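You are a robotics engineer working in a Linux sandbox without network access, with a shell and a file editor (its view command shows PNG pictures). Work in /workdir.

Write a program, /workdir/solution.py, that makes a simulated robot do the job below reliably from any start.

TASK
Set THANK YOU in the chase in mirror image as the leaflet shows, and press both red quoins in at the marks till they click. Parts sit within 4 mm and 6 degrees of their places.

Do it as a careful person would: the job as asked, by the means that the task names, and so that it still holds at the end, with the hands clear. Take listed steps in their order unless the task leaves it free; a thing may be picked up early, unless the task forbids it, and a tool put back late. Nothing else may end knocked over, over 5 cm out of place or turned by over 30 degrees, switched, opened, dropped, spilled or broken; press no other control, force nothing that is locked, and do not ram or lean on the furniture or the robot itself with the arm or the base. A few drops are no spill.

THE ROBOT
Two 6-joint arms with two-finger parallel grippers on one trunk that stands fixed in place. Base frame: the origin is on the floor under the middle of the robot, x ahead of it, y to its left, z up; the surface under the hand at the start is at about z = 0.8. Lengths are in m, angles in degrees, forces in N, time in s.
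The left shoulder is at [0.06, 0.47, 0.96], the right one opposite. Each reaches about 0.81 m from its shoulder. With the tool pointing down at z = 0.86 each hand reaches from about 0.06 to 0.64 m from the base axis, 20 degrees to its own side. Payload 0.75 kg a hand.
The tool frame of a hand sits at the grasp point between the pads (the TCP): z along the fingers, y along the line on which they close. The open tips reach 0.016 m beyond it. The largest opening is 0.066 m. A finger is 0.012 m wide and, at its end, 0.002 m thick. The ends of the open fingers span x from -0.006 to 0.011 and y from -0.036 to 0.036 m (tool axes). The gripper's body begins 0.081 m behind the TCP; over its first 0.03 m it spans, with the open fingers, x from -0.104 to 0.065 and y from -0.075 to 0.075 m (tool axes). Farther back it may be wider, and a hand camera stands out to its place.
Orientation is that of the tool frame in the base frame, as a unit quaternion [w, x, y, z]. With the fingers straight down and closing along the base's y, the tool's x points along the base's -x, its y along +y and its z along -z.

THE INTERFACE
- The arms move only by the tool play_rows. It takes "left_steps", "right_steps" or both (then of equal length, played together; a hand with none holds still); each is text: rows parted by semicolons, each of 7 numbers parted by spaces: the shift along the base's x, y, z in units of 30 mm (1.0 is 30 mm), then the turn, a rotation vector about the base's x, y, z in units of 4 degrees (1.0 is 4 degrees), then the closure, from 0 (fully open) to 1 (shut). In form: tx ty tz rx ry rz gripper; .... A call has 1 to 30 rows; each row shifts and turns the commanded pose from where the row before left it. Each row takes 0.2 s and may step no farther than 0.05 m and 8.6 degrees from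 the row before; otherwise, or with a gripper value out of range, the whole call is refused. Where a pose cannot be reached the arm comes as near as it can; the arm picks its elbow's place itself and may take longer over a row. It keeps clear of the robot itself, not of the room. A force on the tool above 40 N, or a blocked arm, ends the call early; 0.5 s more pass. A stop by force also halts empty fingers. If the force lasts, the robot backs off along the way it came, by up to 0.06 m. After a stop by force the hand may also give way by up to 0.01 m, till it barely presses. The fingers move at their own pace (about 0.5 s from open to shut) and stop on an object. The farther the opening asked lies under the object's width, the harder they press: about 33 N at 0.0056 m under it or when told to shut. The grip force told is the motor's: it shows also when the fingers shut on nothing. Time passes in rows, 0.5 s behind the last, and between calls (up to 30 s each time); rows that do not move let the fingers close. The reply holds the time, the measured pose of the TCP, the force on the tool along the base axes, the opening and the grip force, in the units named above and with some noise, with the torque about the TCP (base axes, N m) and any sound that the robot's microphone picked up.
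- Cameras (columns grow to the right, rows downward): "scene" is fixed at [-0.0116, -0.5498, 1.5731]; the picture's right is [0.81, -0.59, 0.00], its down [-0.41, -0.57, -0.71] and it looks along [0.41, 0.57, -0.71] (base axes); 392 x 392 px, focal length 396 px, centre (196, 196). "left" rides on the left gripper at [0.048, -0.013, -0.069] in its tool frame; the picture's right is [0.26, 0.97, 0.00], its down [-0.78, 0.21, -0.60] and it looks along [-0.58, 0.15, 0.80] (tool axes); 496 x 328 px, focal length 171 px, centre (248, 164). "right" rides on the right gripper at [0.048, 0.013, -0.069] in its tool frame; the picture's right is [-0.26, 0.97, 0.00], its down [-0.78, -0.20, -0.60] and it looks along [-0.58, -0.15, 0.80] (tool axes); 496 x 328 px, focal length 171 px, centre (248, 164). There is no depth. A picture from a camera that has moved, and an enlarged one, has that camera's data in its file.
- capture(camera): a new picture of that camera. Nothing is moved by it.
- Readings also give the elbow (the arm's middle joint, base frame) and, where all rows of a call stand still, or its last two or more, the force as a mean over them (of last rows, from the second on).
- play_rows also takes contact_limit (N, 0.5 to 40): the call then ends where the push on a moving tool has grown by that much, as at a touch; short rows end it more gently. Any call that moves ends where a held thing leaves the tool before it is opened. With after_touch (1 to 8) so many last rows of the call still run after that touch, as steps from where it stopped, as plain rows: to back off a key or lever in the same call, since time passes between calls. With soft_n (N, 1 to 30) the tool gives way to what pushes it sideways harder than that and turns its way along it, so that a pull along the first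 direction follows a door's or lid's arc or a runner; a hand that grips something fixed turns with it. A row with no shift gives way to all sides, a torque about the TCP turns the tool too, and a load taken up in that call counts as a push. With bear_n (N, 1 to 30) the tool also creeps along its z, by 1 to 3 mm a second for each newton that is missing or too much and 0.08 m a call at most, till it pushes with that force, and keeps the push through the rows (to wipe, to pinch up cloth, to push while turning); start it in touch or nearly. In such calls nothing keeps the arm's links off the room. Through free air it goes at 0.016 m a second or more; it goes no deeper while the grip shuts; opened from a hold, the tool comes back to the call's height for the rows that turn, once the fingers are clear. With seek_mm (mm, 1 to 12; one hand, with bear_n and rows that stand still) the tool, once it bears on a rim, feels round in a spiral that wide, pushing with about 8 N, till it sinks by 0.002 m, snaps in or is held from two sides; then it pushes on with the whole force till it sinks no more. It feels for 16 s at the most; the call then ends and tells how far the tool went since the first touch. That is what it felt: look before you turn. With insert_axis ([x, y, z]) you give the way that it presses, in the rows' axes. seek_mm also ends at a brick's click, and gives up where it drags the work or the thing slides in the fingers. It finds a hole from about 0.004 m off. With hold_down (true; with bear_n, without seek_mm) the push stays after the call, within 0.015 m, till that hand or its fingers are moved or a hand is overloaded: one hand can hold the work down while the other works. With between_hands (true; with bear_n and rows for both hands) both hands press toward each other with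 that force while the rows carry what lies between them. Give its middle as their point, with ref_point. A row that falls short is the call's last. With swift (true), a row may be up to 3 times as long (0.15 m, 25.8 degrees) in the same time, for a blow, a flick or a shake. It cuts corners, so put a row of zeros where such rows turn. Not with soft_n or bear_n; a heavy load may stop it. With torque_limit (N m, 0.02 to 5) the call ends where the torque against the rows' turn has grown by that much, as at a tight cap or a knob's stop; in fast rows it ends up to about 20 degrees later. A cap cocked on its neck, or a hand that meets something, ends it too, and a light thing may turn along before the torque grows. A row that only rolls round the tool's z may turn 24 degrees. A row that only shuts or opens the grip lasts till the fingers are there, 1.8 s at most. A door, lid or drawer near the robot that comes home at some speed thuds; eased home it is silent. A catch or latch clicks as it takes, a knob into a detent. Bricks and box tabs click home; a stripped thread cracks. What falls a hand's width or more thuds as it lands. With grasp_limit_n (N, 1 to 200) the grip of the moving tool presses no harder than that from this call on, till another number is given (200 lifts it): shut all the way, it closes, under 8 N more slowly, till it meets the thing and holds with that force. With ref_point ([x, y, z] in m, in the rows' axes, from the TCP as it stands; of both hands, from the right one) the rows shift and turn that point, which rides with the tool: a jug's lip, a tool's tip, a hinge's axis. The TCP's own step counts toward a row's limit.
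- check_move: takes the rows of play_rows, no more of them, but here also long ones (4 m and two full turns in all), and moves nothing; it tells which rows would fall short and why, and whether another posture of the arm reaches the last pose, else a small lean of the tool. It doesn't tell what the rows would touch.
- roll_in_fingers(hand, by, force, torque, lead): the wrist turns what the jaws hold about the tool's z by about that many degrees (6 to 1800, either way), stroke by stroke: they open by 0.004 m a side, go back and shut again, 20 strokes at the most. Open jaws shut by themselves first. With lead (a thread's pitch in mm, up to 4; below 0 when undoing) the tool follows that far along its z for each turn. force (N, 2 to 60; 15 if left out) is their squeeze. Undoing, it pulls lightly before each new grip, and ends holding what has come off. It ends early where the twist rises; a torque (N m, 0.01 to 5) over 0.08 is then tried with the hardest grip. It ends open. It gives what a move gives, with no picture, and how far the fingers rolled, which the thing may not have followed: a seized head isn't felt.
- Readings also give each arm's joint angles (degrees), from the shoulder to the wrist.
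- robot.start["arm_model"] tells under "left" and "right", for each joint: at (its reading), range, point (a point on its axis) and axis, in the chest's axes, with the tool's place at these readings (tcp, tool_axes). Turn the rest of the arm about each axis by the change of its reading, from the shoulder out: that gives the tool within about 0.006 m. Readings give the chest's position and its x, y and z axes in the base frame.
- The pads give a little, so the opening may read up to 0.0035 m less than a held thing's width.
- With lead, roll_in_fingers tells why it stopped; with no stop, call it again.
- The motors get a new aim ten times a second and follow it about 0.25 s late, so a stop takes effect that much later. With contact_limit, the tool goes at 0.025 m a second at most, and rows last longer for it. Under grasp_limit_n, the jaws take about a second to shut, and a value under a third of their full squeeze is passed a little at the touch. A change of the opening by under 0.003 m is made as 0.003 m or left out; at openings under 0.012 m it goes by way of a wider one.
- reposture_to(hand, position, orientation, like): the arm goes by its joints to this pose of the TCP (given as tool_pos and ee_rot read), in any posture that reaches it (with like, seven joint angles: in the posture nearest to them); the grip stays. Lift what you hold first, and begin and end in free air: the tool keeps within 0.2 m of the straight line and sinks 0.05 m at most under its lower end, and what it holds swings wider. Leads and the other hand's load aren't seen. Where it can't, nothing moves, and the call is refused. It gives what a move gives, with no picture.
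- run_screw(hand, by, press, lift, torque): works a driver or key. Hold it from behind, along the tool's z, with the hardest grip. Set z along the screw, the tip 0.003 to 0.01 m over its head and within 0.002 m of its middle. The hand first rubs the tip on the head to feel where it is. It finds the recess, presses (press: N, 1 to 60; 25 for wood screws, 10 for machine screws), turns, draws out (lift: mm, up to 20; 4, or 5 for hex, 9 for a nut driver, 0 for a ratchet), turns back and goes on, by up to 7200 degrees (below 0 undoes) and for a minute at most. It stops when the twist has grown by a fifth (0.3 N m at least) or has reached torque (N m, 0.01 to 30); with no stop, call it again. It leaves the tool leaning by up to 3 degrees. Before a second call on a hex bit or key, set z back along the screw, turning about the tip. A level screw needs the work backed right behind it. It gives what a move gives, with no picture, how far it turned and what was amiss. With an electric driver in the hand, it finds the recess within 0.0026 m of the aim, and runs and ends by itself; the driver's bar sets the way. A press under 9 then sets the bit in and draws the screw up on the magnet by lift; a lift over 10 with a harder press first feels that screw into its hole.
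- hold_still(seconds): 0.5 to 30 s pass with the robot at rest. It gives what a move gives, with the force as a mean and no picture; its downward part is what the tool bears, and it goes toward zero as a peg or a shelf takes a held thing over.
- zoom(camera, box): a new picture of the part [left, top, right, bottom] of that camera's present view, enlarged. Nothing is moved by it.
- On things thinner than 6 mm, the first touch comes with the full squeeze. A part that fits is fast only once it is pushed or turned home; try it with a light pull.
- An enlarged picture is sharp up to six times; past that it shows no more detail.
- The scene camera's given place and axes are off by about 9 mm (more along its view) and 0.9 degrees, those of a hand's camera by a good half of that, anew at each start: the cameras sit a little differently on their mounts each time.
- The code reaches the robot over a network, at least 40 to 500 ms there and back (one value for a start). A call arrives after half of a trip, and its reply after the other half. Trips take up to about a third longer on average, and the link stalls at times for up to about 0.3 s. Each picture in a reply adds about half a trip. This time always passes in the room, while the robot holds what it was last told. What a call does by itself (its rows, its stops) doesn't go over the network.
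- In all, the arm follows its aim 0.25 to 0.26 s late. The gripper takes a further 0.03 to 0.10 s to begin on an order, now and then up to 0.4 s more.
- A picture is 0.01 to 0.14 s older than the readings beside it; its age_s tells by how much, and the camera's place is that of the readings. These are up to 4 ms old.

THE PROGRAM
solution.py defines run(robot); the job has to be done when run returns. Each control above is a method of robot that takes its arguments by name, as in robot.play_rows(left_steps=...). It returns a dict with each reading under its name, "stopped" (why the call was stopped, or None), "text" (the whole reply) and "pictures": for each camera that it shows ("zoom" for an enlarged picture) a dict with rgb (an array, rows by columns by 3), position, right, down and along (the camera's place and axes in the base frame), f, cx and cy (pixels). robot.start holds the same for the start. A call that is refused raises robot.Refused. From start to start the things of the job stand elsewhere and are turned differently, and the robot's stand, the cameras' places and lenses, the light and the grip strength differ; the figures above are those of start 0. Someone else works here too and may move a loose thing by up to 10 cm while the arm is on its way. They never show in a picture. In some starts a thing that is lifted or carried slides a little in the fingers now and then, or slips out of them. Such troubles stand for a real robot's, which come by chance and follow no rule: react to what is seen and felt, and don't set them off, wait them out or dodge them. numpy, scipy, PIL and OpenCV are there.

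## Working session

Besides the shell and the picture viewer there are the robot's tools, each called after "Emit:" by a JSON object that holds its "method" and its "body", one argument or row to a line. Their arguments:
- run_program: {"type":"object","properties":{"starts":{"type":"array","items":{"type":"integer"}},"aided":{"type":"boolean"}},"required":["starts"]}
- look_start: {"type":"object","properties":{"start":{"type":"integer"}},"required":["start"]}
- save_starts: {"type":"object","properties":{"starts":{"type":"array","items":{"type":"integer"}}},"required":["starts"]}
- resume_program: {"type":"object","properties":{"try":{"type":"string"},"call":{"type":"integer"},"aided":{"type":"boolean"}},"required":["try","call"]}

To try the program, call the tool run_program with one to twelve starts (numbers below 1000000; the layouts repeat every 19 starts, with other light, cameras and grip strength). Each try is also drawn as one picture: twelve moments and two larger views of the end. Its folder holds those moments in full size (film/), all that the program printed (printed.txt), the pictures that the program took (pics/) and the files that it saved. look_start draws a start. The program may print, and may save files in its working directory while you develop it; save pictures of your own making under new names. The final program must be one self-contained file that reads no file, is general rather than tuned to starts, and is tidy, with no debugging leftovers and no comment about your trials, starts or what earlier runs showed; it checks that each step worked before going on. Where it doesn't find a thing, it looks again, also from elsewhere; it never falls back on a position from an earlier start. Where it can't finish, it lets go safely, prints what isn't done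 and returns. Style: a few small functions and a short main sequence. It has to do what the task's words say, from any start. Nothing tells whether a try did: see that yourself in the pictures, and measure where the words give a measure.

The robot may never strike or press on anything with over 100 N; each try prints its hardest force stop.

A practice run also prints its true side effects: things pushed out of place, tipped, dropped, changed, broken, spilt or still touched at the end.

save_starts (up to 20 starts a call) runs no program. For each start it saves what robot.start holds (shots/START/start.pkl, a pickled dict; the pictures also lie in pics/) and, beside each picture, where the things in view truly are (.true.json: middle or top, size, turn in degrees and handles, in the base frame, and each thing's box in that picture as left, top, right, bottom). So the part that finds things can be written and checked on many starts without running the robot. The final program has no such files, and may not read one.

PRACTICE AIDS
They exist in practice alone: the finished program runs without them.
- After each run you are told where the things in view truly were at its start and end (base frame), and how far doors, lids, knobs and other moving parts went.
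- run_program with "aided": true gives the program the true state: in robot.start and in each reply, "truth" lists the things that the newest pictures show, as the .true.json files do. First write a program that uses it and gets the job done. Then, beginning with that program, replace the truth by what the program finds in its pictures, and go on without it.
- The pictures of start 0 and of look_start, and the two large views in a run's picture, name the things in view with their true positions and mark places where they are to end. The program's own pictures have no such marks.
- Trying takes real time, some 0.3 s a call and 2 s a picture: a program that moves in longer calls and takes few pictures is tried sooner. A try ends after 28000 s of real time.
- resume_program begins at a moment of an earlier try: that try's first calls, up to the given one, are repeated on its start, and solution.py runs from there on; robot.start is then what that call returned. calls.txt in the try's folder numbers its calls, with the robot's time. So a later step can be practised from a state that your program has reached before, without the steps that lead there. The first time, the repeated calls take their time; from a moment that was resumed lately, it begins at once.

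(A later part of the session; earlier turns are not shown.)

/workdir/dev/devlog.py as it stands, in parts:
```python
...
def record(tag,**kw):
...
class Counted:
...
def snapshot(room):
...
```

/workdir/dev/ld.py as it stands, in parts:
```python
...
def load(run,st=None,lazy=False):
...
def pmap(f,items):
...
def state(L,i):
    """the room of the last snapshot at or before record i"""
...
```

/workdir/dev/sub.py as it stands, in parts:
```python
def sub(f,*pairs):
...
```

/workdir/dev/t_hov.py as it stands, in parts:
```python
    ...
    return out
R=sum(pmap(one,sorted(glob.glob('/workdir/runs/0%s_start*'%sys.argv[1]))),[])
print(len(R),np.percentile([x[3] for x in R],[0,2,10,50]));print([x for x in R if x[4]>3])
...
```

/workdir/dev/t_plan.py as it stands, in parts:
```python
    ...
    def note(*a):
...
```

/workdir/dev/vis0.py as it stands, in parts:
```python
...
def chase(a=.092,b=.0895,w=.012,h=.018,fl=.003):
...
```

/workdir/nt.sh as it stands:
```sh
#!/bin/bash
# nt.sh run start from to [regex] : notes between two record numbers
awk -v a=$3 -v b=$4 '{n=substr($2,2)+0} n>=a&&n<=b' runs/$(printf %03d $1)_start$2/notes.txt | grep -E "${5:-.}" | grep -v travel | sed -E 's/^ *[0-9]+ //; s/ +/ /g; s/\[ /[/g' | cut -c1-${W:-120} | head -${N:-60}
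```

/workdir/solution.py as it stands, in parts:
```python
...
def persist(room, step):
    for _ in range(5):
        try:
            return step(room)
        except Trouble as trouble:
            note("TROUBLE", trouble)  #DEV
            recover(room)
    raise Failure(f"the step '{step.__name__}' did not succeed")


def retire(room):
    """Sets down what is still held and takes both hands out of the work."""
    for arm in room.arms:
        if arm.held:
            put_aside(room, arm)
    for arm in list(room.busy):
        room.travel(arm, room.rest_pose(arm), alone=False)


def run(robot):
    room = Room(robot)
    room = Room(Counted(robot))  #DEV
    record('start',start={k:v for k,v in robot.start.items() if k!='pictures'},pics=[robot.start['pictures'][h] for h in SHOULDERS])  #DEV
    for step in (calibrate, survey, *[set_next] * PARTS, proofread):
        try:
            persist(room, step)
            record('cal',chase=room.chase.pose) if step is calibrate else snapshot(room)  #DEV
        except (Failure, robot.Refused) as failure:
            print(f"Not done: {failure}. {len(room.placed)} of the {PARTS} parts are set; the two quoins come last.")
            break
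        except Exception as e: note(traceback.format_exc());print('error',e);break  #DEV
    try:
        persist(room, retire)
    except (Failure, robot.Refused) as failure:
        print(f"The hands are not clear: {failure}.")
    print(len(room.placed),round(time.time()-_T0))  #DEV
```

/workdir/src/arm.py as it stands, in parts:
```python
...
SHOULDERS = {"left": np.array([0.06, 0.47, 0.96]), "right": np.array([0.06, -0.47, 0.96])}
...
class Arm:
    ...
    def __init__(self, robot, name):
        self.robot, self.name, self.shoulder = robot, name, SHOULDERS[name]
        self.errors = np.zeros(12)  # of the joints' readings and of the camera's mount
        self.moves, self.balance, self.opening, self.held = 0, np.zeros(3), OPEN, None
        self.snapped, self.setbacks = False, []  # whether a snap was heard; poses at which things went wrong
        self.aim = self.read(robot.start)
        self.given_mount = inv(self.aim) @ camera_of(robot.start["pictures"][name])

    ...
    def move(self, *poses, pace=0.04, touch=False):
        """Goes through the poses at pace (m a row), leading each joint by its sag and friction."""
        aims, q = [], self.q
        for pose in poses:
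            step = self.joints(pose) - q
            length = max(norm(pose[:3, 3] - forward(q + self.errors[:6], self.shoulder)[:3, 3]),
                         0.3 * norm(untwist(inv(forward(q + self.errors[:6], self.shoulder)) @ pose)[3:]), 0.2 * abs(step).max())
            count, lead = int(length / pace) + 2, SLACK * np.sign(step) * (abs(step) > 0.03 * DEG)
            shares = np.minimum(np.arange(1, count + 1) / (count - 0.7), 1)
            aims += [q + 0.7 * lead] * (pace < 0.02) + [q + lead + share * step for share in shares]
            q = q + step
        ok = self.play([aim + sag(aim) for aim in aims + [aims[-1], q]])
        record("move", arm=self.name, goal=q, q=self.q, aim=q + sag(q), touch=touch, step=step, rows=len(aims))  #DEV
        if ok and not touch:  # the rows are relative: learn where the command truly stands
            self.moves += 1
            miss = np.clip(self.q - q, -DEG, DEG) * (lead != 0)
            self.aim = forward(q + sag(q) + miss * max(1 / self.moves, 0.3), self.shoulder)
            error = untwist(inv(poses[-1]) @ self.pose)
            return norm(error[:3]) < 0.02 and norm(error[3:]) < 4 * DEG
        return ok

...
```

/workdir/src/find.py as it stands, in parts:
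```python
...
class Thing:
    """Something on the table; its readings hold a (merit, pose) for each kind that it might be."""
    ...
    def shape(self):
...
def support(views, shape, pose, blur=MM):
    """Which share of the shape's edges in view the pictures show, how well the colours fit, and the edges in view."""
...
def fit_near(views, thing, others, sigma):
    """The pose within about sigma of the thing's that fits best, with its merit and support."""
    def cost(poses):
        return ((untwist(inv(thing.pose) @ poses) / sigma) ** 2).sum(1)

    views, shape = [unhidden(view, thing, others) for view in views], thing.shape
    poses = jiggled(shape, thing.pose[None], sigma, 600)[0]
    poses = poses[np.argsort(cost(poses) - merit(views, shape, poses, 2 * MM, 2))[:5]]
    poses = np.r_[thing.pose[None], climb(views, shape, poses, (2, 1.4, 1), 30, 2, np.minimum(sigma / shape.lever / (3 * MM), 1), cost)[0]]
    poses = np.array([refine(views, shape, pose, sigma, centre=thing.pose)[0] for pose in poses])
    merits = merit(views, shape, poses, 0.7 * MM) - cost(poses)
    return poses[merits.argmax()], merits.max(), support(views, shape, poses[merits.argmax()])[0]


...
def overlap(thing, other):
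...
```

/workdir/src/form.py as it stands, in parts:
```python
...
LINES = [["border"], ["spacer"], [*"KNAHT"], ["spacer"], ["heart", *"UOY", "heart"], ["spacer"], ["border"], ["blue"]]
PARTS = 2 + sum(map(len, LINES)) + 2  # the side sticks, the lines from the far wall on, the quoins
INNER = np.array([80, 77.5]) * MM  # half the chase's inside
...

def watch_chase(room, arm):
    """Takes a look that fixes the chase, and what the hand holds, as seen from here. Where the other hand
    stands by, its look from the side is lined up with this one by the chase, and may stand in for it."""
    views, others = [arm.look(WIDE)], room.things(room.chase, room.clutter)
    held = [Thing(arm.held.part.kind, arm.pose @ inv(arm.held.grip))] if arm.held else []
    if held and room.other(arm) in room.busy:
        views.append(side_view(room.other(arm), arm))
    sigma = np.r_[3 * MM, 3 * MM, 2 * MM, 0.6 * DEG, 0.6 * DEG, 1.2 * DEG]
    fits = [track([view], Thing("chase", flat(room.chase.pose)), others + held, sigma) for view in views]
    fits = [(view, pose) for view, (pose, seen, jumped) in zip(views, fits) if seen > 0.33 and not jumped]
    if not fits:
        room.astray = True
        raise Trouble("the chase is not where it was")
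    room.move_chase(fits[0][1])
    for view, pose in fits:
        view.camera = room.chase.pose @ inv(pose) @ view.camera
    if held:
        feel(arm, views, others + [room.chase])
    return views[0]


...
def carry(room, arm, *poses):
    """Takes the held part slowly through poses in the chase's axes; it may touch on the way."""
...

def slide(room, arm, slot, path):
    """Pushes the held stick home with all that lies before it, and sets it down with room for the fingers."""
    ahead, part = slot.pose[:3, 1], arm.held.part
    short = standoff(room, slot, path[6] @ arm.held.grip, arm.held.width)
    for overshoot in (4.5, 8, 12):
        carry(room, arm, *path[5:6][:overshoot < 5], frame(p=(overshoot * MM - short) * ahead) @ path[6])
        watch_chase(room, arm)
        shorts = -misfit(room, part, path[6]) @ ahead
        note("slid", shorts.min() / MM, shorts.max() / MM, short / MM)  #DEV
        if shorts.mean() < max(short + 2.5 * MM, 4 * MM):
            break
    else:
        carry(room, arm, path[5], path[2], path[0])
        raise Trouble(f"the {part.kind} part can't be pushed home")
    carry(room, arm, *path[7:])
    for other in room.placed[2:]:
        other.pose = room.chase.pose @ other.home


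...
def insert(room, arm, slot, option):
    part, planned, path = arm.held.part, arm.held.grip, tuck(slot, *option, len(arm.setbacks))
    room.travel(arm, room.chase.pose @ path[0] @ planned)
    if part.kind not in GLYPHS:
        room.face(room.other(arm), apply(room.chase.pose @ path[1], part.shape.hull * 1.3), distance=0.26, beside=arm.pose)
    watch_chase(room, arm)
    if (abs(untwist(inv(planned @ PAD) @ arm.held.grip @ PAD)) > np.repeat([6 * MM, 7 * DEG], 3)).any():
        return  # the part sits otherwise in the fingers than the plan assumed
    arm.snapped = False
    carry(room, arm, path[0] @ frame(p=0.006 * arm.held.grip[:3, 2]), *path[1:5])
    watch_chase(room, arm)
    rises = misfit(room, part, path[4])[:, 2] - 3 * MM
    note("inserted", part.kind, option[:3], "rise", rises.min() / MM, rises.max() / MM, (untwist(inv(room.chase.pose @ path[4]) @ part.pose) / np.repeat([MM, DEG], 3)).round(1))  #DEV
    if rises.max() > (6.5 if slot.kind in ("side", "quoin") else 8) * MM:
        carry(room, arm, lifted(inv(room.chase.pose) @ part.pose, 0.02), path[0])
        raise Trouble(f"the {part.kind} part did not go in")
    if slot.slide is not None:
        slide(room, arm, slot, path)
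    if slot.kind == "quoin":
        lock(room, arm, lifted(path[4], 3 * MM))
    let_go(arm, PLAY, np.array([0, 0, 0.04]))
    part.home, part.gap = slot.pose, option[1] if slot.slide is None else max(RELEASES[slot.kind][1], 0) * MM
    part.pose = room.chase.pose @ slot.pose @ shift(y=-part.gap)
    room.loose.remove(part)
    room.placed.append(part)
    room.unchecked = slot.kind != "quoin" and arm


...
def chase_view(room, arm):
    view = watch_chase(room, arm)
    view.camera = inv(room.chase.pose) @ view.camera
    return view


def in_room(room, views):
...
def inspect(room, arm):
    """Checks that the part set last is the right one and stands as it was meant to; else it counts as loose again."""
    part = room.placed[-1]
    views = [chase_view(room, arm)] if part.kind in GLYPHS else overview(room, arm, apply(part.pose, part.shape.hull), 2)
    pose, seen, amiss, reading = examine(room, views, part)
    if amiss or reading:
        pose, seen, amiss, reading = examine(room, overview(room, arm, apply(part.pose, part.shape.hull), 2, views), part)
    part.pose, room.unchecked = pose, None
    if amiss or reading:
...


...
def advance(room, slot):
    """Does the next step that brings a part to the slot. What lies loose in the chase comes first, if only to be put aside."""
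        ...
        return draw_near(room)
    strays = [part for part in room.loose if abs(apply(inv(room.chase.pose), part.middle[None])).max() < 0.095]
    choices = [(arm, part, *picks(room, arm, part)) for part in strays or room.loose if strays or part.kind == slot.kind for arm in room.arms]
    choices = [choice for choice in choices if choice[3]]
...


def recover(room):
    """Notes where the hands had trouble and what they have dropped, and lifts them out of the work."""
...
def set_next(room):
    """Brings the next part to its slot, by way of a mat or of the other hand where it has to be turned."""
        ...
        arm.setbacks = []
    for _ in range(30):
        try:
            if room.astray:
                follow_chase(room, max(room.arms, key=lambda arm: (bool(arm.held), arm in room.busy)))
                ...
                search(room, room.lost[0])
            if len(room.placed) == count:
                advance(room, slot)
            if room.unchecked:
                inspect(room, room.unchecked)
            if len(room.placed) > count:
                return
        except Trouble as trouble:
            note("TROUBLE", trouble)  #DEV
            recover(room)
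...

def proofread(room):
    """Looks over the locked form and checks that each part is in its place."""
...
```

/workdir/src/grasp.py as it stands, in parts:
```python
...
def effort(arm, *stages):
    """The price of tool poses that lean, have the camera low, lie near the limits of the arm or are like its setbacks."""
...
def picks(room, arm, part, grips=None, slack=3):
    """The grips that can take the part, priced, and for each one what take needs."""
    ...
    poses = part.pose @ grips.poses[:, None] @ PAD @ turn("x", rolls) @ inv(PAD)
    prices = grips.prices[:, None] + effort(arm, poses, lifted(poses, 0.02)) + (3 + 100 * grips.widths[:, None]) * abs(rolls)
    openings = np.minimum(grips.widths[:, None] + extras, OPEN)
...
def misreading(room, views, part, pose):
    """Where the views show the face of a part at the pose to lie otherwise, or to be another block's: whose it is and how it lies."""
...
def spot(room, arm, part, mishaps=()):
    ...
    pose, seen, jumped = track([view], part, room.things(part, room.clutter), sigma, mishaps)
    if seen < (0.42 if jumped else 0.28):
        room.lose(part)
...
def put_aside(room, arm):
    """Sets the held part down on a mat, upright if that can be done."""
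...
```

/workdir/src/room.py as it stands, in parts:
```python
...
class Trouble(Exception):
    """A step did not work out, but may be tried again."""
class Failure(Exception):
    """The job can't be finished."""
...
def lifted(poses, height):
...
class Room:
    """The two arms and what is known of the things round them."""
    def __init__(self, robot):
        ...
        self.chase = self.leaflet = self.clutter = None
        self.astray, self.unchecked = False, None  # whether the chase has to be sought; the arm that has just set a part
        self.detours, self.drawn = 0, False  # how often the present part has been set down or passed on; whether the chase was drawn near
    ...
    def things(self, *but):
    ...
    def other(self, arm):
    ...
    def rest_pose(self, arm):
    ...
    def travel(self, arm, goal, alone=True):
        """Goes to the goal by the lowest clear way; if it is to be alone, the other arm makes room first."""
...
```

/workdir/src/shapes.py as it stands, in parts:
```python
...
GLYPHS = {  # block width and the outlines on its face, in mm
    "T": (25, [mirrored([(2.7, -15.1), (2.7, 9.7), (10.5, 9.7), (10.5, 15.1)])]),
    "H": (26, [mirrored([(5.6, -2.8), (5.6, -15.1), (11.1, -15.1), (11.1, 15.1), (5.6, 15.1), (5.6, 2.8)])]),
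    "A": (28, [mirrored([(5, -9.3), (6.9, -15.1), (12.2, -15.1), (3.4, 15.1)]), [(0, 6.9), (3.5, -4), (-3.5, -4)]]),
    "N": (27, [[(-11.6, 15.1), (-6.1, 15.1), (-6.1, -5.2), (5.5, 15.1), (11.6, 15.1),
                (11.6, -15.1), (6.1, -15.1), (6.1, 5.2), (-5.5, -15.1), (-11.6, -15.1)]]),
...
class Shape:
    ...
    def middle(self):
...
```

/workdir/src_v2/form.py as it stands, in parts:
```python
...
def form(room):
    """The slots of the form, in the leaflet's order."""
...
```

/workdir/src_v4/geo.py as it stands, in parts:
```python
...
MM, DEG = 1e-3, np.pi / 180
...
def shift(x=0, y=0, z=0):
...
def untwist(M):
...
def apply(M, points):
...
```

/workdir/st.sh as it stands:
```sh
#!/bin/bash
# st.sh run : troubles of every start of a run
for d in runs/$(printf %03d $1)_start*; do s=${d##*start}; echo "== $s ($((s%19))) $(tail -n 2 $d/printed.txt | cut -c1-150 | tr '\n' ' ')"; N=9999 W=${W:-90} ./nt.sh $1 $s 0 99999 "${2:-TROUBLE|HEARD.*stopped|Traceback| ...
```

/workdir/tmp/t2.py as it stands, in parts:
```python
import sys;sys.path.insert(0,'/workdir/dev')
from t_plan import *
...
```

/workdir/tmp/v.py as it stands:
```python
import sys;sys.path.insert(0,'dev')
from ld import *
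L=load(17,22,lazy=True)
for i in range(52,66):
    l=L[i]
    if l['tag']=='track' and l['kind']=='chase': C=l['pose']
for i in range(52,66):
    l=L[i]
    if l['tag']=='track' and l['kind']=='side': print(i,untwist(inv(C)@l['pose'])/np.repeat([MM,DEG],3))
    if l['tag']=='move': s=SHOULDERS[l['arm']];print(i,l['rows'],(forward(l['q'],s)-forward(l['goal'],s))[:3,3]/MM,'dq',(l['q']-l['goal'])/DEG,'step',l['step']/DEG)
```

```bash
cd /workdir && cp -r src src_v5 && cat dev/sub.py && cat > tmp/ed.py <<'E'
import sys;sys.path.insert(0,'/workdir/dev')
from sub import sub
sub('/workdir/src/find.py',
'''    """The pose within about sigma of the thing's that fits best, with its merit and support."""''',
'''    """The pose within about sigma of the thing's that fits best, with its merit and its support (none in a wrong colour)."""''',
'''    return poses[merits.argmax()], merits.max(), support(views, shape, poses[merits.argmax()])[0]''',
'''    edges, colours, _ = support(views, shape, poses[merits.argmax()])
    return poses[merits.argmax()], merits.max(), edges * (colours > -0.5)''')
sub('/workdir/src/grasp.py',
'effort(arm, poses, lifted(poses, 0.02)) + (3 +','effort(arm, poses, lifted(poses, 0.02), poses @ shift(z=-0.03)) + (3 +',
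'''    if seen < (0.42 if jumped else 0.28):''',
'''    if seen < (0.42 if jumped else 0.28) or jumped and any(overlap(Thing(part.kind, pose), other) for other in room.loose if other is not part):''')
sub('/workdir/src/arm.py',
'miss = np.clip(self.q - q, -DEG, DEG) * (lead != 0)','miss = np.clip(self.q - q, *np.array([-DEG, DEG]) * max(4 / self.moves, 1)) * (lead != 0)')
sub('/workdir/src/room.py',
'whether the chase has to be sought; the arm that has just set a part','whether the chase has to be sought; the arm that is to look at the part set last')
sub('/workdir/src/form.py',
'''def slide(room, arm, slot, path):''',
'''def back_out(room, arm, why, *poses):
    """Takes the held part out of the chase again; every second time, the part before it is then looked at."""
    carry(room, arm, *poses)
    if len(arm.setbacks) % 2 and room.placed and room.placed[-1].kind != "quoin":
        room.unchecked = room.other(arm)
    raise Trouble(f"the {arm.held.part.kind} part {why}")


def slide(room, arm, slot, path):''',
'''        carry(room, arm, path[5], path[2], path[0])
        raise Trouble(f"the {part.kind} part can't be pushed home")''',
'''        back_out(room, arm, "can't be pushed home", path[5], path[2], path[0])''',
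'''        carry(room, arm, lifted(inv(room.chase.pose) @ part.pose, 0.02), path[0])
        raise Trouble(f"the {part.kind} part did not go in")''',
'''        back_out(room, arm, "did not go in", lifted(inv(room.chase.pose) @ part.pose, 0.02), path[0])''',
'''    watch_chase(room, arm)
    if (abs(untwist(inv(planned''',
'''    view = watch_chase(room, arm)
    reading = part.shape.stick and misreading(room, [view], part, part.pose)
    if reading:
        arm.held = arm.held._replace(grip=inv(reading[1]) @ arm.pose, first=inv(reading[1]) @ arm.pose)
    if (abs(untwist(inv(planned''',
'''    views = [chase_view(room, arm)] if part.kind in GLYPHS else overview''',
'''    views = [chase_view(room, arm)] if part.kind in GLYPHS and not room.other(arm).held else overview''',
'''            if len(room.placed) == count:
                advance(room, slot)
            if room.unchecked:
                inspect(room, room.unchecked)
            if len(room.placed) > count:
                return
''','''            if room.unchecked:
                inspect(room, room.unchecked)
            if len(room.placed) != count:
                return
            advance(room, slot)
''','''    for _ in range(30):
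        try:
            if room.astray''','''    for _ in range(32):
        try:
            if room.astray''',
'''def proofread(room):''','''def set_form(room):
    """Sets one part after the other; one that has been upset meanwhile is set anew."""
    for _ in range(2 * PARTS):
        snapshot(room)  #DEV
        if len(room.placed) == PARTS:
            return
        set_next(room)
    raise Failure("the parts don't stay in their places")


def proofread(room):''')
E
python3 tmp/ed.py && cat > src/main.py <<'E'
from form import *  #DEVIMPORT


# ---------------------------------------------------------------- the job

def persist(room, step):
    for _ in range(5):
        try:
            return step(room)
        except Trouble as trouble:
            note("TROUBLE", trouble)  #DEV
            recover(room)
    raise Failure(f"the step '{step.__name__}' did not succeed")


def retire(room):
    """Sets down what is still held and takes both hands out of the work."""
    for arm in room.arms:
        if arm.held:
            put_aside(room, arm)
    for arm in list(room.busy):
        room.travel(arm, room.rest_pose(arm), alone=False)


def run(robot):
    room = Room(robot)
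    room = Room(Counted(robot))  #DEV
    record('start',start={k:v for k,v in robot.start.items() if k!='pictures'},pics=[robot.start['pictures'][h] for h in SHOULDERS])  #DEV
    try:
        for step in (calibrate, survey, set_form, proofread):
            persist(room, step)
            record('cal',chase=room.chase.pose) if step is calibrate else 0  #DEV
        print("The form is set and both quoins have clicked.")
    except (Failure, robot.Refused) as failure:
        print(f"Not done: {failure}. Still to set: {', '.join(ORDER[len(room.placed):]) or 'nothing'}.")
    except Exception as e: note(traceback.format_exc());print('error',e)  #DEV
    try:
        persist(room, retire)
    except (Failure, robot.Refused) as failure:
        print(f"The hands are not clear: {failure}.")
    print(len(room.placed),round(time.time()-_T0))  #DEV
E
python3 - <<'E'
import sys;sys.path.insert(0,'/workdir/dev')
from sub import sub
sub('/workdir/src/form.py','PARTS = 2 + sum(map(len, LINES)) + 2  # the side sticks, the lines from the far wall on, the quoins','ORDER = ["side", "side", *itertools.chain(*LINES), "quoin", "quoin"]  # the lines are set from the far wall on',
'range(2 * PARTS)','range(2 * len(ORDER))','== PARTS:','== len(ORDER):')
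E
grep -n PARTS src/*.py dev/*.py | head; ./mk.sh src/main.py && sed -n '/^def set_next/,/^def set_form/p' src/form.py
```

```text
def sub(f,*pairs):
    s=open(f).read()
    for a,b in zip(pairs[::2],pairs[1::2]):
        assert s.count(a)==1,(f,a,s.count(a));s=s.replace(a,b)
    open(f,'w').write(s)
dev/m4.py:8:        while len(room.placed)<PARTS: set_next(room);snapshot(room)
dev/t_plan.py:35:    while len(room.placed)<PARTS:
dev/t_reach.py:5:    while len(room.placed)<PARTS:
def set_next(room):
    """Brings the next part to its slot, by way of a mat or of the other hand where it has to be turned."""
    count, slot = len(room.placed), next_slot(room)
    note("=====", slot.kind, count)  #DEV
    room.detours = 0
    for arm in room.arms:
        arm.setbacks = []
    for _ in range(32):
        try:
            if room.astray:
                follow_chase(room, max(room.arms, key=lambda arm: (bool(arm.held), arm in room.busy)))
            while room.lost:
                search(room, room.lost[0])
            if room.unchecked:
                inspect(room, room.unchecked)
            if len(room.placed) != count:
                return
            advance(room, slot)
        except Trouble as trouble:
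            note("TROUBLE", trouble)  #DEV
            recover(room)
    raise Failure(f"no {slot.kind} part got to its place")


def set_form(room):
```

```bash
cd /workdir && python3 - <<'E'
import sys;sys.path.insert(0,'/workdir/dev')
from sub import sub
sub('/workdir/src/form.py','''    for arm in room.arms:
        if arm.held and arm.held.part.kind != slot.kind:
            return put_aside(room, arm)
''','''    strays = [part for part in room.things() if part in room.loose and abs(apply(inv(room.chase.pose), part.middle[None])).max() < 0.095]
    for arm in room.arms:
        if arm.held and (strays or arm.held.part.kind != slot.kind):
            return put_aside(room, arm)
''','''    strays = [part for part in room.loose if abs(apply(inv(room.chase.pose), part.middle[None])).max() < 0.095]
    choices =''','''    choices =''')
E
sed -i 's/<PARTS/<len(ORDER)/' dev/t_plan.py dev/t_reach.py; ./mk.sh src/main.py
python3 -c "print([(s,s%19) for s in (241,243,249,253,244,246)])"
```

```text
[(241, 13), (243, 15), (249, 2), (253, 6), (244, 16), (246, 18)]
```

Emit:
{"method": "run_program", "body": {
  "starts": [226,240,241,243,249,253]
}}

```text
start 226: the program ran to its end; ended at 1512 s after 626 calls; force stops 0; side effects: none; picture: runs/035_start226/film.png
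truly, at the start (base frame, m): printing chase middle [0.564, 0.025, 0.809], turned -90.0 degrees; letter t block middle [0.512, 0.374, 0.82], turned 101.0 degrees; letter h block middle [0.461, 0.451, 0.816], turned 3.0 degrees; letter a block middle [0.669, 0.355, 0.82], turned 147.0 degrees; letter n block middle [0.523, 0.454, 0.82], turned -132.0 degrees; letter k block middle [0.694, 0.47, 0.812], turned -169.0 degrees; heart block middle [0.473, 0.308, 0.82], turned -105.0 degrees; letter y block middle [0.622, 0.278, 0.82], turned -33.0 degrees; letter o block middle [0.563, 0.164, 0.82], turned 90.0 degrees; letter u block middle [0.58, 0.369, 0.82], turned -145.0 degrees; heart block middle [0.468, 0.216, 0.82], turned -67.0 degrees; long side stick middle [0.588, -0.147, 0.817], turned -2.0 degrees; long side stick middle [0.581, -0.347, 0.817], turned -2.0 degrees; diamond border middle [0.449, -0.274, 0.806], turned 96.0 degrees; diamond border middle [0.539, -0.44, 0.82], turned 174.0 degrees; pale spacer stick middle [0.586, -0.187, 0.817], turned -2.0 degrees
truly, at the end (base frame, m): printing chase middle [0.569, 0.027, 0.809], turned -90.0 degrees; letter t block middle [0.607, -0.026, 0.82], turned -90.0 degrees; letter h block middle [0.607, -0.001, 0.82], turned 90.0 degrees; letter a block middle [0.607, 0.026, 0.82], turned -90.0 degrees; letter n block middle [0.607, 0.054, 0.82], turned -90.0 degrees; letter k block middle [0.607, 0.081, 0.82], turned -90.0 degrees; heart block middle [0.563, -0.025, 0.82], turned -90.0 degrees; letter y block middle [0.563, 0.002, 0.82], turned -90.0 degrees; letter o block middle [0.563, 0.029, 0.82], turned 90.0 degrees; letter u block middle [0.563, 0.055, 0.82], turned -90.0 degrees; heart block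 middle [0.563, 0.081, 0.82], turned -90.0 degrees; long side stick middle [0.57, 0.101, 0.817], turned 180.0 degrees; long side stick middle [0.569, -0.046, 0.817], turned 0.0 degrees; diamond border middle [0.641, 0.027, 0.82], turned -90.0 degrees; diamond border middle [0.53, 0.028, 0.82], turned -90.0 degrees; pale spacer stick middle [0.629, 0.027, 0.817], turned 90.0 degrees
The form is set and both quoins have clicked.
20 2006

start 240: the program ran to its end; ended at 1362 s after 508 calls; force stops 0; side effects: none; picture: runs/035_start240/film.png
truly, at the start (base frame, m): printing chase middle [0.546, 0.015, 0.809], turned -92.0 degrees; letter t block middle [0.453, 0.22, 0.82], turned 130.0 degrees; letter h block middle [0.443, 0.385, 0.82], turned 111.0 degrees; letter a block middle [0.535, 0.149, 0.82], turned 69.0 degrees; letter n block middle [0.508, 0.305, 0.82], turned -109.0 degrees; letter k block middle [0.622, 0.316, 0.82], turned -112.0 degrees; heart block middle [0.564, 0.307, 0.82], turned 33.0 degrees; letter y block middle [0.647, 0.466, 0.816], turned -73.0 degrees; letter o block middle [0.511, 0.459, 0.82], turned -94.0 degrees; letter u block middle [0.447, 0.332, 0.82], turned 129.0 degrees; heart block middle [0.587, 0.146, 0.82], turned 11.0 degrees; long side stick middle [0.539, -0.162, 0.817], turned 1.0 degrees; long side stick middle [0.443, -0.36, 0.817], turned 97.0 degrees; diamond border middle [0.539, -0.242, 0.82], turned 1.0 degrees; diamond border middle [0.541, -0.442, 0.82], turned 1.0 degrees; pale spacer stick middle [0.539, -0.202, 0.817], turned 1.0 degrees
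truly, at the end (base frame, m): printing chase middle [0.548, 0.017, 0.809], turned -91.0 degrees; letter t block middle [0.585, -0.037, 0.82], turned -91.0 degrees; letter h block middle [0.586, -0.011, 0.82], turned -91.0 degrees; letter a block middle [0.586, 0.016, 0.82], turned -91.0 degrees; heart block middle [0.541, -0.035, 0.82], turned -91.0 degrees; letter y block middle [0.542, -0.008, 0.82], turned -91.0 degrees; letter o block middle [0.542, 0.019, 0.82], turned -91.0 degrees; letter u block middle [0.543, 0.045, 0.82], turned -91.0 degrees; heart block middle [0.543, 0.071, 0.82], turned -91.0 degrees; long side stick middle [0.55, 0.09, 0.817], turned 179.0 degrees; long side stick middle [0.547, -0.057, 0.817], turned -1.0 degrees; diamond border middle [0.62, 0.017, 0.82], turned 89.0 degrees; diamond border middle [0.509, 0.018, 0.82], turned -91.0 degrees; pale spacer stick middle [0.608, 0.017, 0.817], turned 89.0 degrees; pale spacer stick middle [0.564, 0.018, 0.817], turned 89.0 degrees; pale spacer stick middle [0.52, 0.018, 0.817], turned 89.0 degrees
The form is set and both quoins have clicked.
20 1838

start 241: the program ran to its end; ended at 1196 s after 510 calls; force stops 0; side effects: none; picture: runs/035_start241/film.png
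truly, at the start (base frame, m): printing chase middle [0.525, 0.025, 0.809], turned -94.0 degrees; letter t block middle [0.527, 0.274, 0.82], turned -90.0 degrees; letter h block middle [0.418, 0.415, 0.818], turned 112.0 degrees; letter a block middle [0.64, 0.323, 0.817], turned 58.0 degrees; letter n block middle [0.412, 0.187, 0.816], turned -92.0 degrees; letter k block middle [0.492, 0.467, 0.82], turned 172.0 degrees; heart block middle [0.645, 0.396, 0.814], turned -169.0 degrees; letter y block middle [0.416, 0.281, 0.818], turned -69.0 degrees; letter o block middle [0.499, 0.338, 0.82], turned -46.0 degrees; letter u block middle [0.556, 0.368, 0.82], turned 33.0 degrees; heart block middle [0.478, 0.28, 0.82], turned -22.0 degrees; long side stick middle [0.462, -0.095, 0.806], turned -173.0 degrees; long side stick middle [0.515, -0.334, 0.817], turned 0.0 degrees; diamond border middle [0.514, -0.214, 0.82], turned 0.0 degrees; diamond border middle [0.515, -0.414, 0.82], turned 0.0 degrees; pale spacer stick middle [0.514, -0.174, 0.817], turned 0.0 degrees
truly, at the end (base frame, m): printing chase middle [0.527, 0.026, 0.809], turned -93.0 degrees; letter t block middle [0.562, -0.03, 0.82], turned -93.0 degrees; letter h block middle [0.564, -0.004, 0.82], turned -93.0 degrees; letter a block middle [0.565, 0.023, 0.82], turned -93.0 degrees; letter n block middle [0.567, 0.05, 0.82], turned 87.0 degrees; letter k block middle [0.568, 0.077, 0.82], turned -93.0 degrees; heart block middle [0.525, 0.08, 0.82], turned -93.0 degrees; letter y block middle [0.52, 0.0, 0.82], turned -93.0 degrees; letter o block middle [0.521, 0.028, 0.82], turned 87.0 degrees; letter u block middle [0.523, 0.054, 0.82], turned -93.0 degrees; heart block middle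 [0.518, -0.027, 0.82], turned -93.0 degrees; long side stick middle [0.532, 0.099, 0.817], turned -3.0 degrees; long side stick middle [0.523, -0.047, 0.817], turned 177.0 degrees; diamond border middle [0.599, 0.022, 0.82], turned 87.0 degrees; diamond border middle [0.488, 0.029, 0.82], turned -93.0 degrees; pale spacer stick middle [0.543, 0.025, 0.817], turned 87.0 degrees
The form is set and both quoins have clicked.
20 1605

start 243: the program ran to its end; ended at 1361 s after 497 calls; force stops 0; side effects: none; picture: runs/035_start243/film.png
truly, at the start (base frame, m): printing chase middle [0.427, -0.039, 0.809], turned -96.0 degrees; letter t block middle [0.361, 0.319, 0.82], turned 146.0 degrees; letter h block middle [0.336, 0.387, 0.82], turned 121.0 degrees; letter a block middle [0.422, 0.111, 0.82], turned -162.0 degrees; letter n block middle [0.371, 0.255, 0.82], turned 113.0 degrees; letter k block middle [0.362, 0.089, 0.817], turned 107.0 degrees; heart block middle [0.562, 0.18, 0.813], turned -164.0 degrees; letter y block middle [0.39, 0.386, 0.82], turned 168.0 degrees; letter o block middle [0.418, 0.195, 0.82], turned 3.0 degrees; letter u block middle [0.46, 0.354, 0.82], turned 171.0 degrees; heart block middle [0.49, 0.249, 0.82], turned 71.0 degrees; long side stick middle [0.415, -0.181, 0.817], turned 2.0 degrees; long side stick middle [0.423, -0.381, 0.817], turned 2.0 degrees; diamond border middle [0.418, -0.261, 0.82], turned 2.0 degrees; diamond border middle [0.453, -0.463, 0.82], turned -1.0 degrees; pale spacer stick middle [0.417, -0.221, 0.817], turned 2.0 degrees
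truly, at the end (base frame, m): printing chase middle [0.428, -0.038, 0.809], turned -96.0 degrees; letter t block middle [0.46, -0.095, 0.82], turned -96.0 degrees; letter h block middle [0.463, -0.069, 0.82], turned -96.0 degrees; letter a block middle [0.466, -0.042, 0.82], turned -96.0 degrees; letter n block middle [0.469, -0.014, 0.82], turned -96.0 degrees; letter k block middle [0.472, 0.012, 0.82], turned -96.0 degrees; heart block middle [0.428, 0.017, 0.82], turned -96.0 degrees; letter y block middle [0.419, -0.063, 0.82], turned -96.0 degrees; letter o block middle [0.422, -0.036, 0.82], turned 84.0 degrees; letter u block middle [0.425, -0.009, 0.82], turned -96.0 degrees; heart block middle [0.416, -0.09, 0.82], turned -96.0 degrees; long side stick middle [0.421, -0.111, 0.817], turned -6.0 degrees; long side stick middle [0.436, 0.036, 0.817], turned 174.0 degrees; diamond border middle [0.499, -0.045, 0.82], turned -96.0 degrees; diamond border middle [0.389, -0.033, 0.82], turned 84.0 degrees; pale spacer stick middle [0.444, -0.039, 0.817], turned 84.0 degrees
The form is set and both quoins have clicked.
20 1760

start 249: the program ran to its end; ended at 1925 s after 861 calls; force stops 0; side effects: none; picture: runs/035_start249/film.png
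truly, at the start (base frame, m): printing chase middle [0.411, 0.066, 0.809], turned -90.0 degrees; letter t block middle [0.386, 0.275, 0.82], turned 92.0 degrees; letter h block middle [0.361, 0.519, 0.82], turned 21.0 degrees; letter a block middle [0.546, 0.522, 0.815], turned 15.0 degrees; letter n block middle [0.375, 0.214, 0.82], turned 6.0 degrees; letter k block middle [0.438, 0.448, 0.82], turned 6.0 degrees; heart block middle [0.42, 0.527, 0.818], turned 4.0 degrees; letter y block middle [0.315, 0.196, 0.816], turned -18.0 degrees; letter o block middle [0.544, 0.402, 0.817], turned 130.0 degrees; letter u block middle [0.503, 0.467, 0.82], turned 71.0 degrees; heart block middle [0.437, 0.222, 0.82], turned -145.0 degrees; long side stick middle [0.43, -0.112, 0.817], turned -3.0 degrees; long side stick middle [0.42, -0.312, 0.817], turned -3.0 degrees; diamond border middle [0.426, -0.192, 0.82], turned -3.0 degrees; diamond border middle [0.415, -0.392, 0.82], turned -3.0 degrees; pale spacer stick middle [0.328, -0.148, 0.817], turned 86.0 degrees
truly, at the end (base frame, m): printing chase middle [0.365, 0.023, 0.809], turned -90.0 degrees; letter t block middle [0.403, -0.031, 0.82], turned -90.0 degrees; letter h block middle [0.403, -0.005, 0.82], turned 90.0 degrees; letter a block middle [0.403, 0.023, 0.82], turned -90.0 degrees; letter n block middle [0.403, 0.051, 0.82], turned -90.0 degrees; letter k block middle [0.403, 0.077, 0.82], turned -90.0 degrees; heart block middle [0.359, 0.076, 0.82], turned -90.0 degrees; letter y block middle [0.359, -0.004, 0.82], turned -90.0 degrees; letter o block middle [0.359, 0.023, 0.82], turned 90.0 degrees; letter u block middle [0.359, 0.05, 0.82], turned -90.0 degrees; heart block middle [0.359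, -0.03, 0.82], turned -90.0 degrees; long side stick middle [0.365, -0.051, 0.817], turned -180.0 degrees; long side stick middle [0.365, 0.096, 0.817], turned 0.0 degrees; diamond border middle [0.437, 0.023, 0.82], turned 90.0 degrees; diamond border middle [0.326, 0.024, 0.82], turned 90.0 degrees; pale spacer stick middle [0.337, 0.024, 0.817], turned 90.0 degrees
The form is set and both quoins have clicked.
20 2367

start 253: the program ran to its end; ended at 1499 s after 586 calls; force stops 0; side effects: none; picture: runs/035_start253/film.png
truly, at the start (base frame, m): printing chase middle [0.475, 0.171, 0.809], turned 89.0 degrees; letter t block middle [0.471, 0.446, 0.82], turned -86.0 degrees; letter h block middle [0.5, 0.549, 0.82], turned -133.0 degrees; letter a block middle [0.596, 0.46, 0.817], turned -162.0 degrees; letter n block middle [0.42, 0.376, 0.82], turned -97.0 degrees; letter k block middle [0.439, 0.517, 0.82], turned -133.0 degrees; heart block middle [0.467, 0.634, 0.816], turned -136.0 degrees; letter y block middle [0.532, 0.456, 0.82], turned 135.0 degrees; letter o block middle [0.472, 0.324, 0.82], turned 178.0 degrees; letter u block middle [0.595, 0.515, 0.817], turned -136.0 degrees; heart block middle [0.412, 0.419, 0.82], turned -90.0 degrees; long side stick middle [0.47, 0.014, 0.817], turned -3.0 degrees; long side stick middle [0.461, -0.186, 0.817], turned -3.0 degrees; diamond border middle [0.466, -0.066, 0.82], turned -3.0 degrees; diamond border middle [0.565, -0.096, 0.82], turned -88.0 degrees; pale spacer stick middle [0.447, -0.025, 0.817], turned -173.0 degrees
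truly, at the end (base frame, m): printing chase middle [0.471, 0.173, 0.809], turned 90.0 degrees; letter t block middle [0.433, 0.226, 0.82], turned 90.0 degrees; letter h block middle [0.433, 0.201, 0.82], turned 90.0 degrees; letter a block middle [0.433, 0.173, 0.82], turned 90.0 degrees; letter n block middle [0.433, 0.146, 0.82], turned 90.0 degrees; letter k block middle [0.433, 0.119, 0.82], turned 90.0 degrees; heart block middle [0.477, 0.227, 0.82], turned 90.0 degrees; letter y block middle [0.477, 0.2, 0.82], turned 90.0 degrees; letter o block middle [0.477, 0.172, 0.82], turned -90.0 degrees; letter u block middle [0.477, 0.146, 0.82], turned 90.0 degrees; heart block middle [0.477, 0.12, 0.82], turned 90.0 degrees; long side stick middle [0.471, 0.099, 0.817], turned 0.0 degrees; long side stick middle [0.471, 0.246, 0.817], turned -180.0 degrees; diamond border middle [0.4, 0.172, 0.82], turned 90.0 degrees; diamond border middle [0.511, 0.174, 0.82], turned -90.0 degrees; pale spacer stick middle [0.411, 0.172, 0.817], turned 90.0 degrees
The form is set and both quoins have clicked.
20 1945
```

```bash
cd /workdir && C=1100 ./st.sh 35; N=12 W=140 ./nt.sh 35 249 0 9999 'flat|drawn'
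```

```text
== 226 (17) The form is set and both quoins have clicked. 20 2006 

side 1: #128 (right hand): the held thing left the tool; the commanded pos; #129  right arm was stopped on its way;
spacer 9: #466 (right hand): the held thing left the tool; the commanded pos; #467  right arm was stopped on its way;
== 240 (12) The form is set and both quoins have clicked. 20 1838 

== 241 (13) The form is set and both quoins have clicked. 20 1605 

== 243 (15) The form is set and both quoins have clicked. 20 1760 

heart 10: #406  heart is not where it was;
== 249 (2) The form is set and both quoins have clicked. 20 2367 

side 0: #88 (left hand): the held thing left the tool; the commanded pose ; #89  left arm was stopped on its way;
side 1: #206 re is no way to bring a side to its place; #216 re is no way to bring a side to its place; #226 re is no way to bring a side to its place; #236 re is no way to bring a side to its place; #246 re is no way to bring a side to its place; #256 re is no way to bring a side to its place; #266 re is no way to bring a side to its place; #276 re is no way to bring a side to its place; #286 re is no way to bring a side to its place; #296 re is no way to bring a side to its place; #306 re is no way to bring a side to its place; #316 re is no way to bring a side to its place; #326 re is no way to bring a side to its place; #336 re is no way to bring a side to its place; #346 re is no way to bring a side to its place; #356 re is no way to bring a side to its place; #366 re is no way to bring a side to its place; #376 re is no way to bring a side to its place; #386 re is no way to bring a side to its place; #396 re is no way to bring a side to its place; #406 re is no way to bring a side to its place; #422  fingers missed the side part;
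spacer 3: #516  spacer is not where it was;
== 253 (6) The form is set and both quoins have clicked. 20 1945 

border 2: #191  border did not go in;
heart 14: #548  heart is not where it was;
#43 flat [0.4194 -0.2515 0.799 ] (0.553 0.026 380.113)
#60 flat [0.4291 0.3612 0.798 ] (0.468 0.606 547.621)
#95 flat [0.364 0.023 0.8003] (0.618 0.495 470.410)
```

```bash
cd /workdir && N=60 W=150 ./nt.sh 35 249 61 226 '=====|plan|TROUBLE|HEARD|gather|flat|placed|inserted|clasp' | uniq; N=30 W=150 ./nt.sh 35 249 400 470 'plan|TROUBLE|HEARD|clasp|track side|placed'; python3 dev/v.py 35 249 3 1 93p 198p 200p 204p 212p 420
```

```text
#66 gather missing (Y) unsure ()
#72 gather missing (Y) unsure ()
#78 gather missing () unsure ()
#79 ===== side 0
#79 plan side left insert (4.507 3.857 3.966)
#84 clasp side 13.100 [1.4 1.6 -3.1 -20.4 0. -0. ]
#88 plan side left insert (0.192)
#88 HEARD (stopped in row 6 (left hand): the held thing left the tool; the commanded pose is now the measured one)
#89 TROUBLE the left arm was stopped on its way
#95 flat [0.364 0.023 0.8003] (0.618 0.495 470.410)
#105 gather missing (side) unsure ()
#111 gather missing (side) unsure ()
#117 gather missing (side) unsure ()
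#123 gather missing (side) unsure ()
#133 gather missing (side) unsure ()
#139 gather missing (side) unsure ()
#145 gather missing (side) unsure ()
#151 gather missing (side) unsure ()
#161 gather missing () unsure ()
#161 plan side right insert (1.988 11.949)
#167 clasp side 13.100 [-1. -0.3 0.8 -0.2 -0.3 0.1]
#171 plan side right insert (2.309)
#186 inserted side (3.142 0.007 18) rise 0.204 1.291 [0.5 2.8 3.1 0.5 -0.4 -0. ]
#205 placed side [-0.3 -1.2 0.4 0.1 -0.2 0.5] 0.633 
#206 ===== side 1
#206 TROUBLE there is no way to bring a side part to its place
#216 gather missing () unsure ()
#216 TROUBLE there is no way to bring a side part to its place
#226 gather missing () unsure ()
#226 TROUBLE there is no way to bring a side part to its place
#406 TROUBLE there is no way to bring a side part to its place
#416 plan side right set_down (14.406)
#419 track side [0.6 0.6 -0.1 0.5 0.2 0.3] 0.541 gain [3.] 
#421 clasp side 1.500 [1.3 1.7 -8.1 -0.5 -0.3 -0.4]
#422 TROUBLE the fingers missed the side part
#432 plan side right insert (9.397)
#435 track side [-2.1 -0.7 0.3 0.1 0.1 -0.1] 0.543 gain [-2.] 
#437 clasp side 13.100 [0.5 0.2 -0.4 -0. -0. 0.1]
#440 track side [2.1 0.2 -0.3 -0. 0.7 -0.4] 0.589 gain [6. -31. -30. -26. -33.] 
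#441 plan side right insert (0.472)
#448 track side [2.7 0.4 -0.4 -0.1 0. -0.3] 0.567 gain [6. -111. -11. -10. -88.] 
#455 track side [-0.1 -0.1 -0.8 0.1 -0.3 0.3] 0.583 gain [1. -118. -37. -65. -76.] 
#462 track side [-0. 0.4 -1.3 -0.2 -0.1 0.1] 0.538 gain [3. -107. -8. -42. -66.] 
```

View /workdir/tmp/a.png

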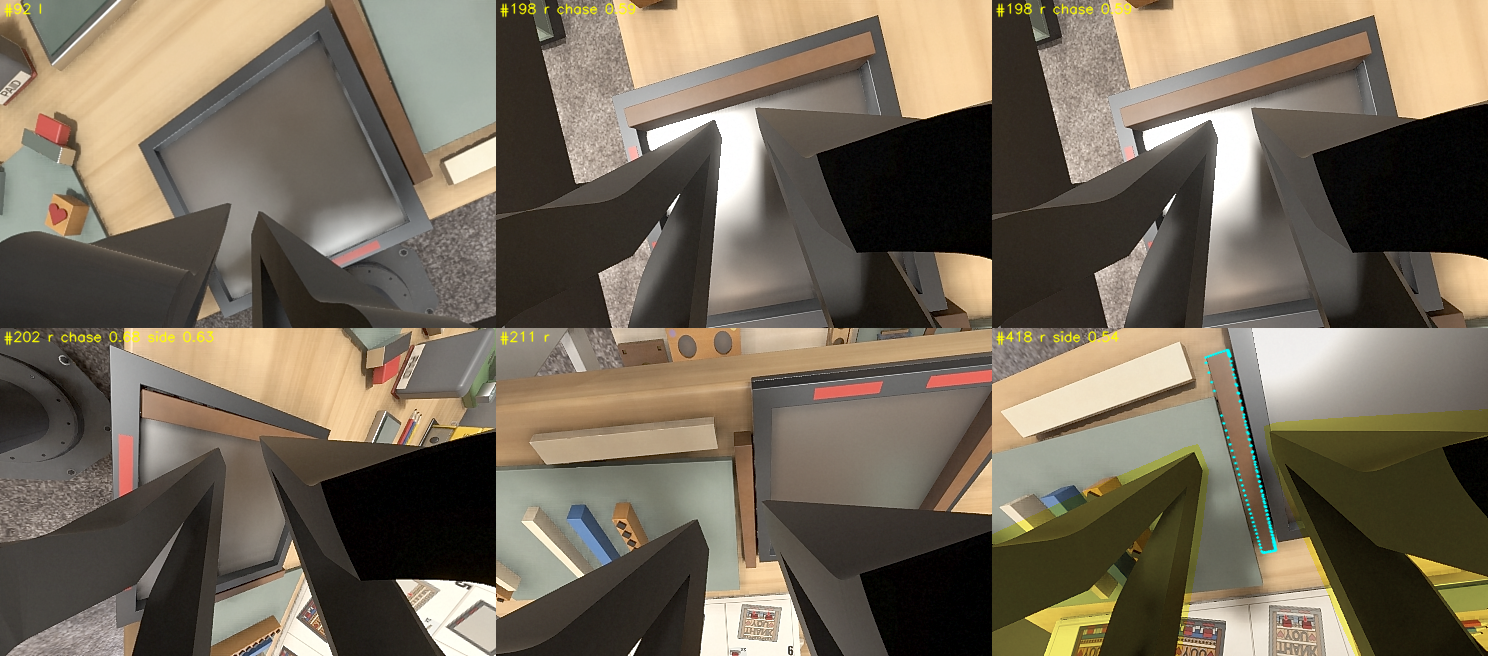

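```bash
cd /workdir && for d in runs/0[23]*_start*; do n=$(grep -c "no way to bring" $d/notes.txt 2>/dev/null); [ "${n:-0}" != 0 ] && echo "$d $n $(grep -m1 'no way' $d/notes.txt | awk '{print $2,$11}') $(tail -n1 $d/printed.txt)"; done; echo; grep -h " plan " runs/03[0-5]_start*/notes.txt | awk '{s=$0; sub(/.*\(/,"",s); sub(/\).*/,"",s); n=split(s,a," "); m=99; for(i=1;i<=n;i++) if(a[i]!="inf"&&a[i]+0<m) m=a[i]+0; h[int(m/2)*2]++} END{for(k in h) print k,h[k]}' | sort -n | tr '\n' ';'; echo; grep -h TROUBLE runs/03[0-5]_start*/notes.txt | sed -E 's/.*TROUBLE //; s/(the|a) [A-Za-z]+ (part|arm)/X/' | sort | uniq -c | sort -rn; ls -d runs/03[0-5]_start* | wc -l
```

```text
runs/035_start249 21 #206 side 20 2367

0 1156;2 368;4 179;6 53;8 40;10 12;12 11;14 10;16 10;18 8;20 8;22 4;
     27 X did not go in
     21 there is no way to bring X to its place
     12 X was stopped on its way
     11 the chase is not where it was
     10 X is not where it was
      8 X can't be pushed home
      6 X was stopped
      4 the fingers missed X
      1 the quoin does not snap
      1 X does not stand as it should
36
```

```bash
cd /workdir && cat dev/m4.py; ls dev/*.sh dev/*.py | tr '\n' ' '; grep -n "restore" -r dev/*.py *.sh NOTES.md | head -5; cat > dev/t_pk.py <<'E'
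from ld import *
def one(p):
    L=load(p,lazy=True);out=[];seen=set()
    for i,l in enumerate(L):
        if l['tag']=='state':
            room=state(L,i);n=len(room.placed);room.drawn=False
            if n>=20 or n in seen: continue
            seen.add(n)
            for a in room.arms: a.held=None;a.setbacks=[]
            pr=[min(list(picks(room,a,t,slack=0)[0].prices)+[12]) for t in room.loose if t.kind==ORDER[n] for a in room.arms]
            if pr: out.append((p.split('/')[-1][1:].replace('_start','/'),i,ORDER[n],round(float(min(pr)),1)))
    return out
R=sum(pmap(one,sorted(glob.glob('/workdir/runs/0%s_start*'%sys.argv[1]))),[])
print(len(R),np.percentile([x[3] for x in R],[50,90,99]));print([x for x in R if x[3]>3])
E
time python3 dev/t_pk.py '3[0-5]'
```

```text
def run(robot):
    room=Room(Counted(robot))
    record('start',start={k:v for k,v in robot.start.items() if k!='pictures'},pics=[robot.start['pictures'][h] for h in SHOULDERS])
    try:
        calibrate(room)
        note('cal',room.chase.pose[:3,3],[a.errors for a in room.arms]);record('cal',chase=room.chase.pose)
        survey(room);snapshot(room)
        while len(room.placed)<PARTS: set_next(room);snapshot(room)
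    except Exception as e: note(traceback.format_exc());print('error',e)
    try:
        overview(room,room.arms[0],apply(room.chase.pose,room.chase.shape.hull),2)
        for a in room.arms: room.travel(a,room.rest_pose(a),alone=False)
    except Exception: pass
    print(len(room.placed),round(time.time()-_T0))
dev/b2.py dev/base.py dev/boot.py dev/devlog.py dev/e1.py dev/e10.py dev/e11.py dev/e12.py dev/e2.py dev/e3.py dev/e4.py dev/e5.py dev/e6.py dev/e7.py dev/e8.py dev/e9.py dev/ends.py dev/kin.py dev/ld.py dev/m1.py dev/m2.py dev/m3.py dev/m4.py dev/mv.py dev/sh.py dev/sub.py dev/t_b.py dev/t_ba.py dev/t_ba2.py dev/t_ba3.py dev/t_body.py dev/t_c.py dev/t_cal.py dev/t_cal2.py dev/t_cal3.py dev/t_cal4.py dev/t_cc.py dev/t_ce.py dev/t_col.py dev/t_col2.py dev/t_col3.py dev/t_col4.py dev/t_col5.py dev/t_dim.py dev/t_dim2.py dev/t_f.py dev/t_fail.py dev/t_fc.py dev/t_find.py dev/t_fing.py dev/t_fing2.py dev/t_fing3.py dev/t_fr.py dev/t_g.py dev/t_gl.py dev/t_hand.py dev/t_hh.py dev/t_hov.py dev/t_inh.py dev/t_ins.py dev/t_j.py dev/t_k.py dev/t_l4.py dev/t_lab.py dev/t_lay.py dev/t_leaf.py dev/t_m.py dev/t_m2.py dev/t_mat.py dev/t_mem.py dev/t_mv.py dev/t_ortho.py dev/t_plan.py dev/t_q.py dev/t_q2.py dev/t_q3.py dev/t_reach.py dev/t_s.py dev/t_sag.py dev/t_scan.py dev/t_search.py dev/t_slid.py dev/t_stiff.py dev/t_stiff2.py dev/t_sw.py dev/t_view.py dev/v.py dev/v_find.py dev/vc.py dev/vis0.py dev/devlog.py:29:def restore(robot,text):
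dev/e7.py:2:    room=restore(Counted(robot),STATE);r=robot.hold_still(seconds=.5)
dev/e8.py:3:    room=restore(Counted(robot),STATE);r=robot.hold_still(seconds=.5)
dev/e9.py:3:    room=restore(Counted(robot),STATE);r=robot.hold_still(seconds=.5)
610 [ 0.00  0.40  1.77]
[('34/235', 605, 'spacer', 3.3), ('34/240', 553, 'spacer', 4.7), ('35/249', 205, 'side', 12.0)]ls: cannot access 'dev/*.sh': No such file or directory

real	0m17.663s
user	0m30.305s
sys	0m1.516s
```

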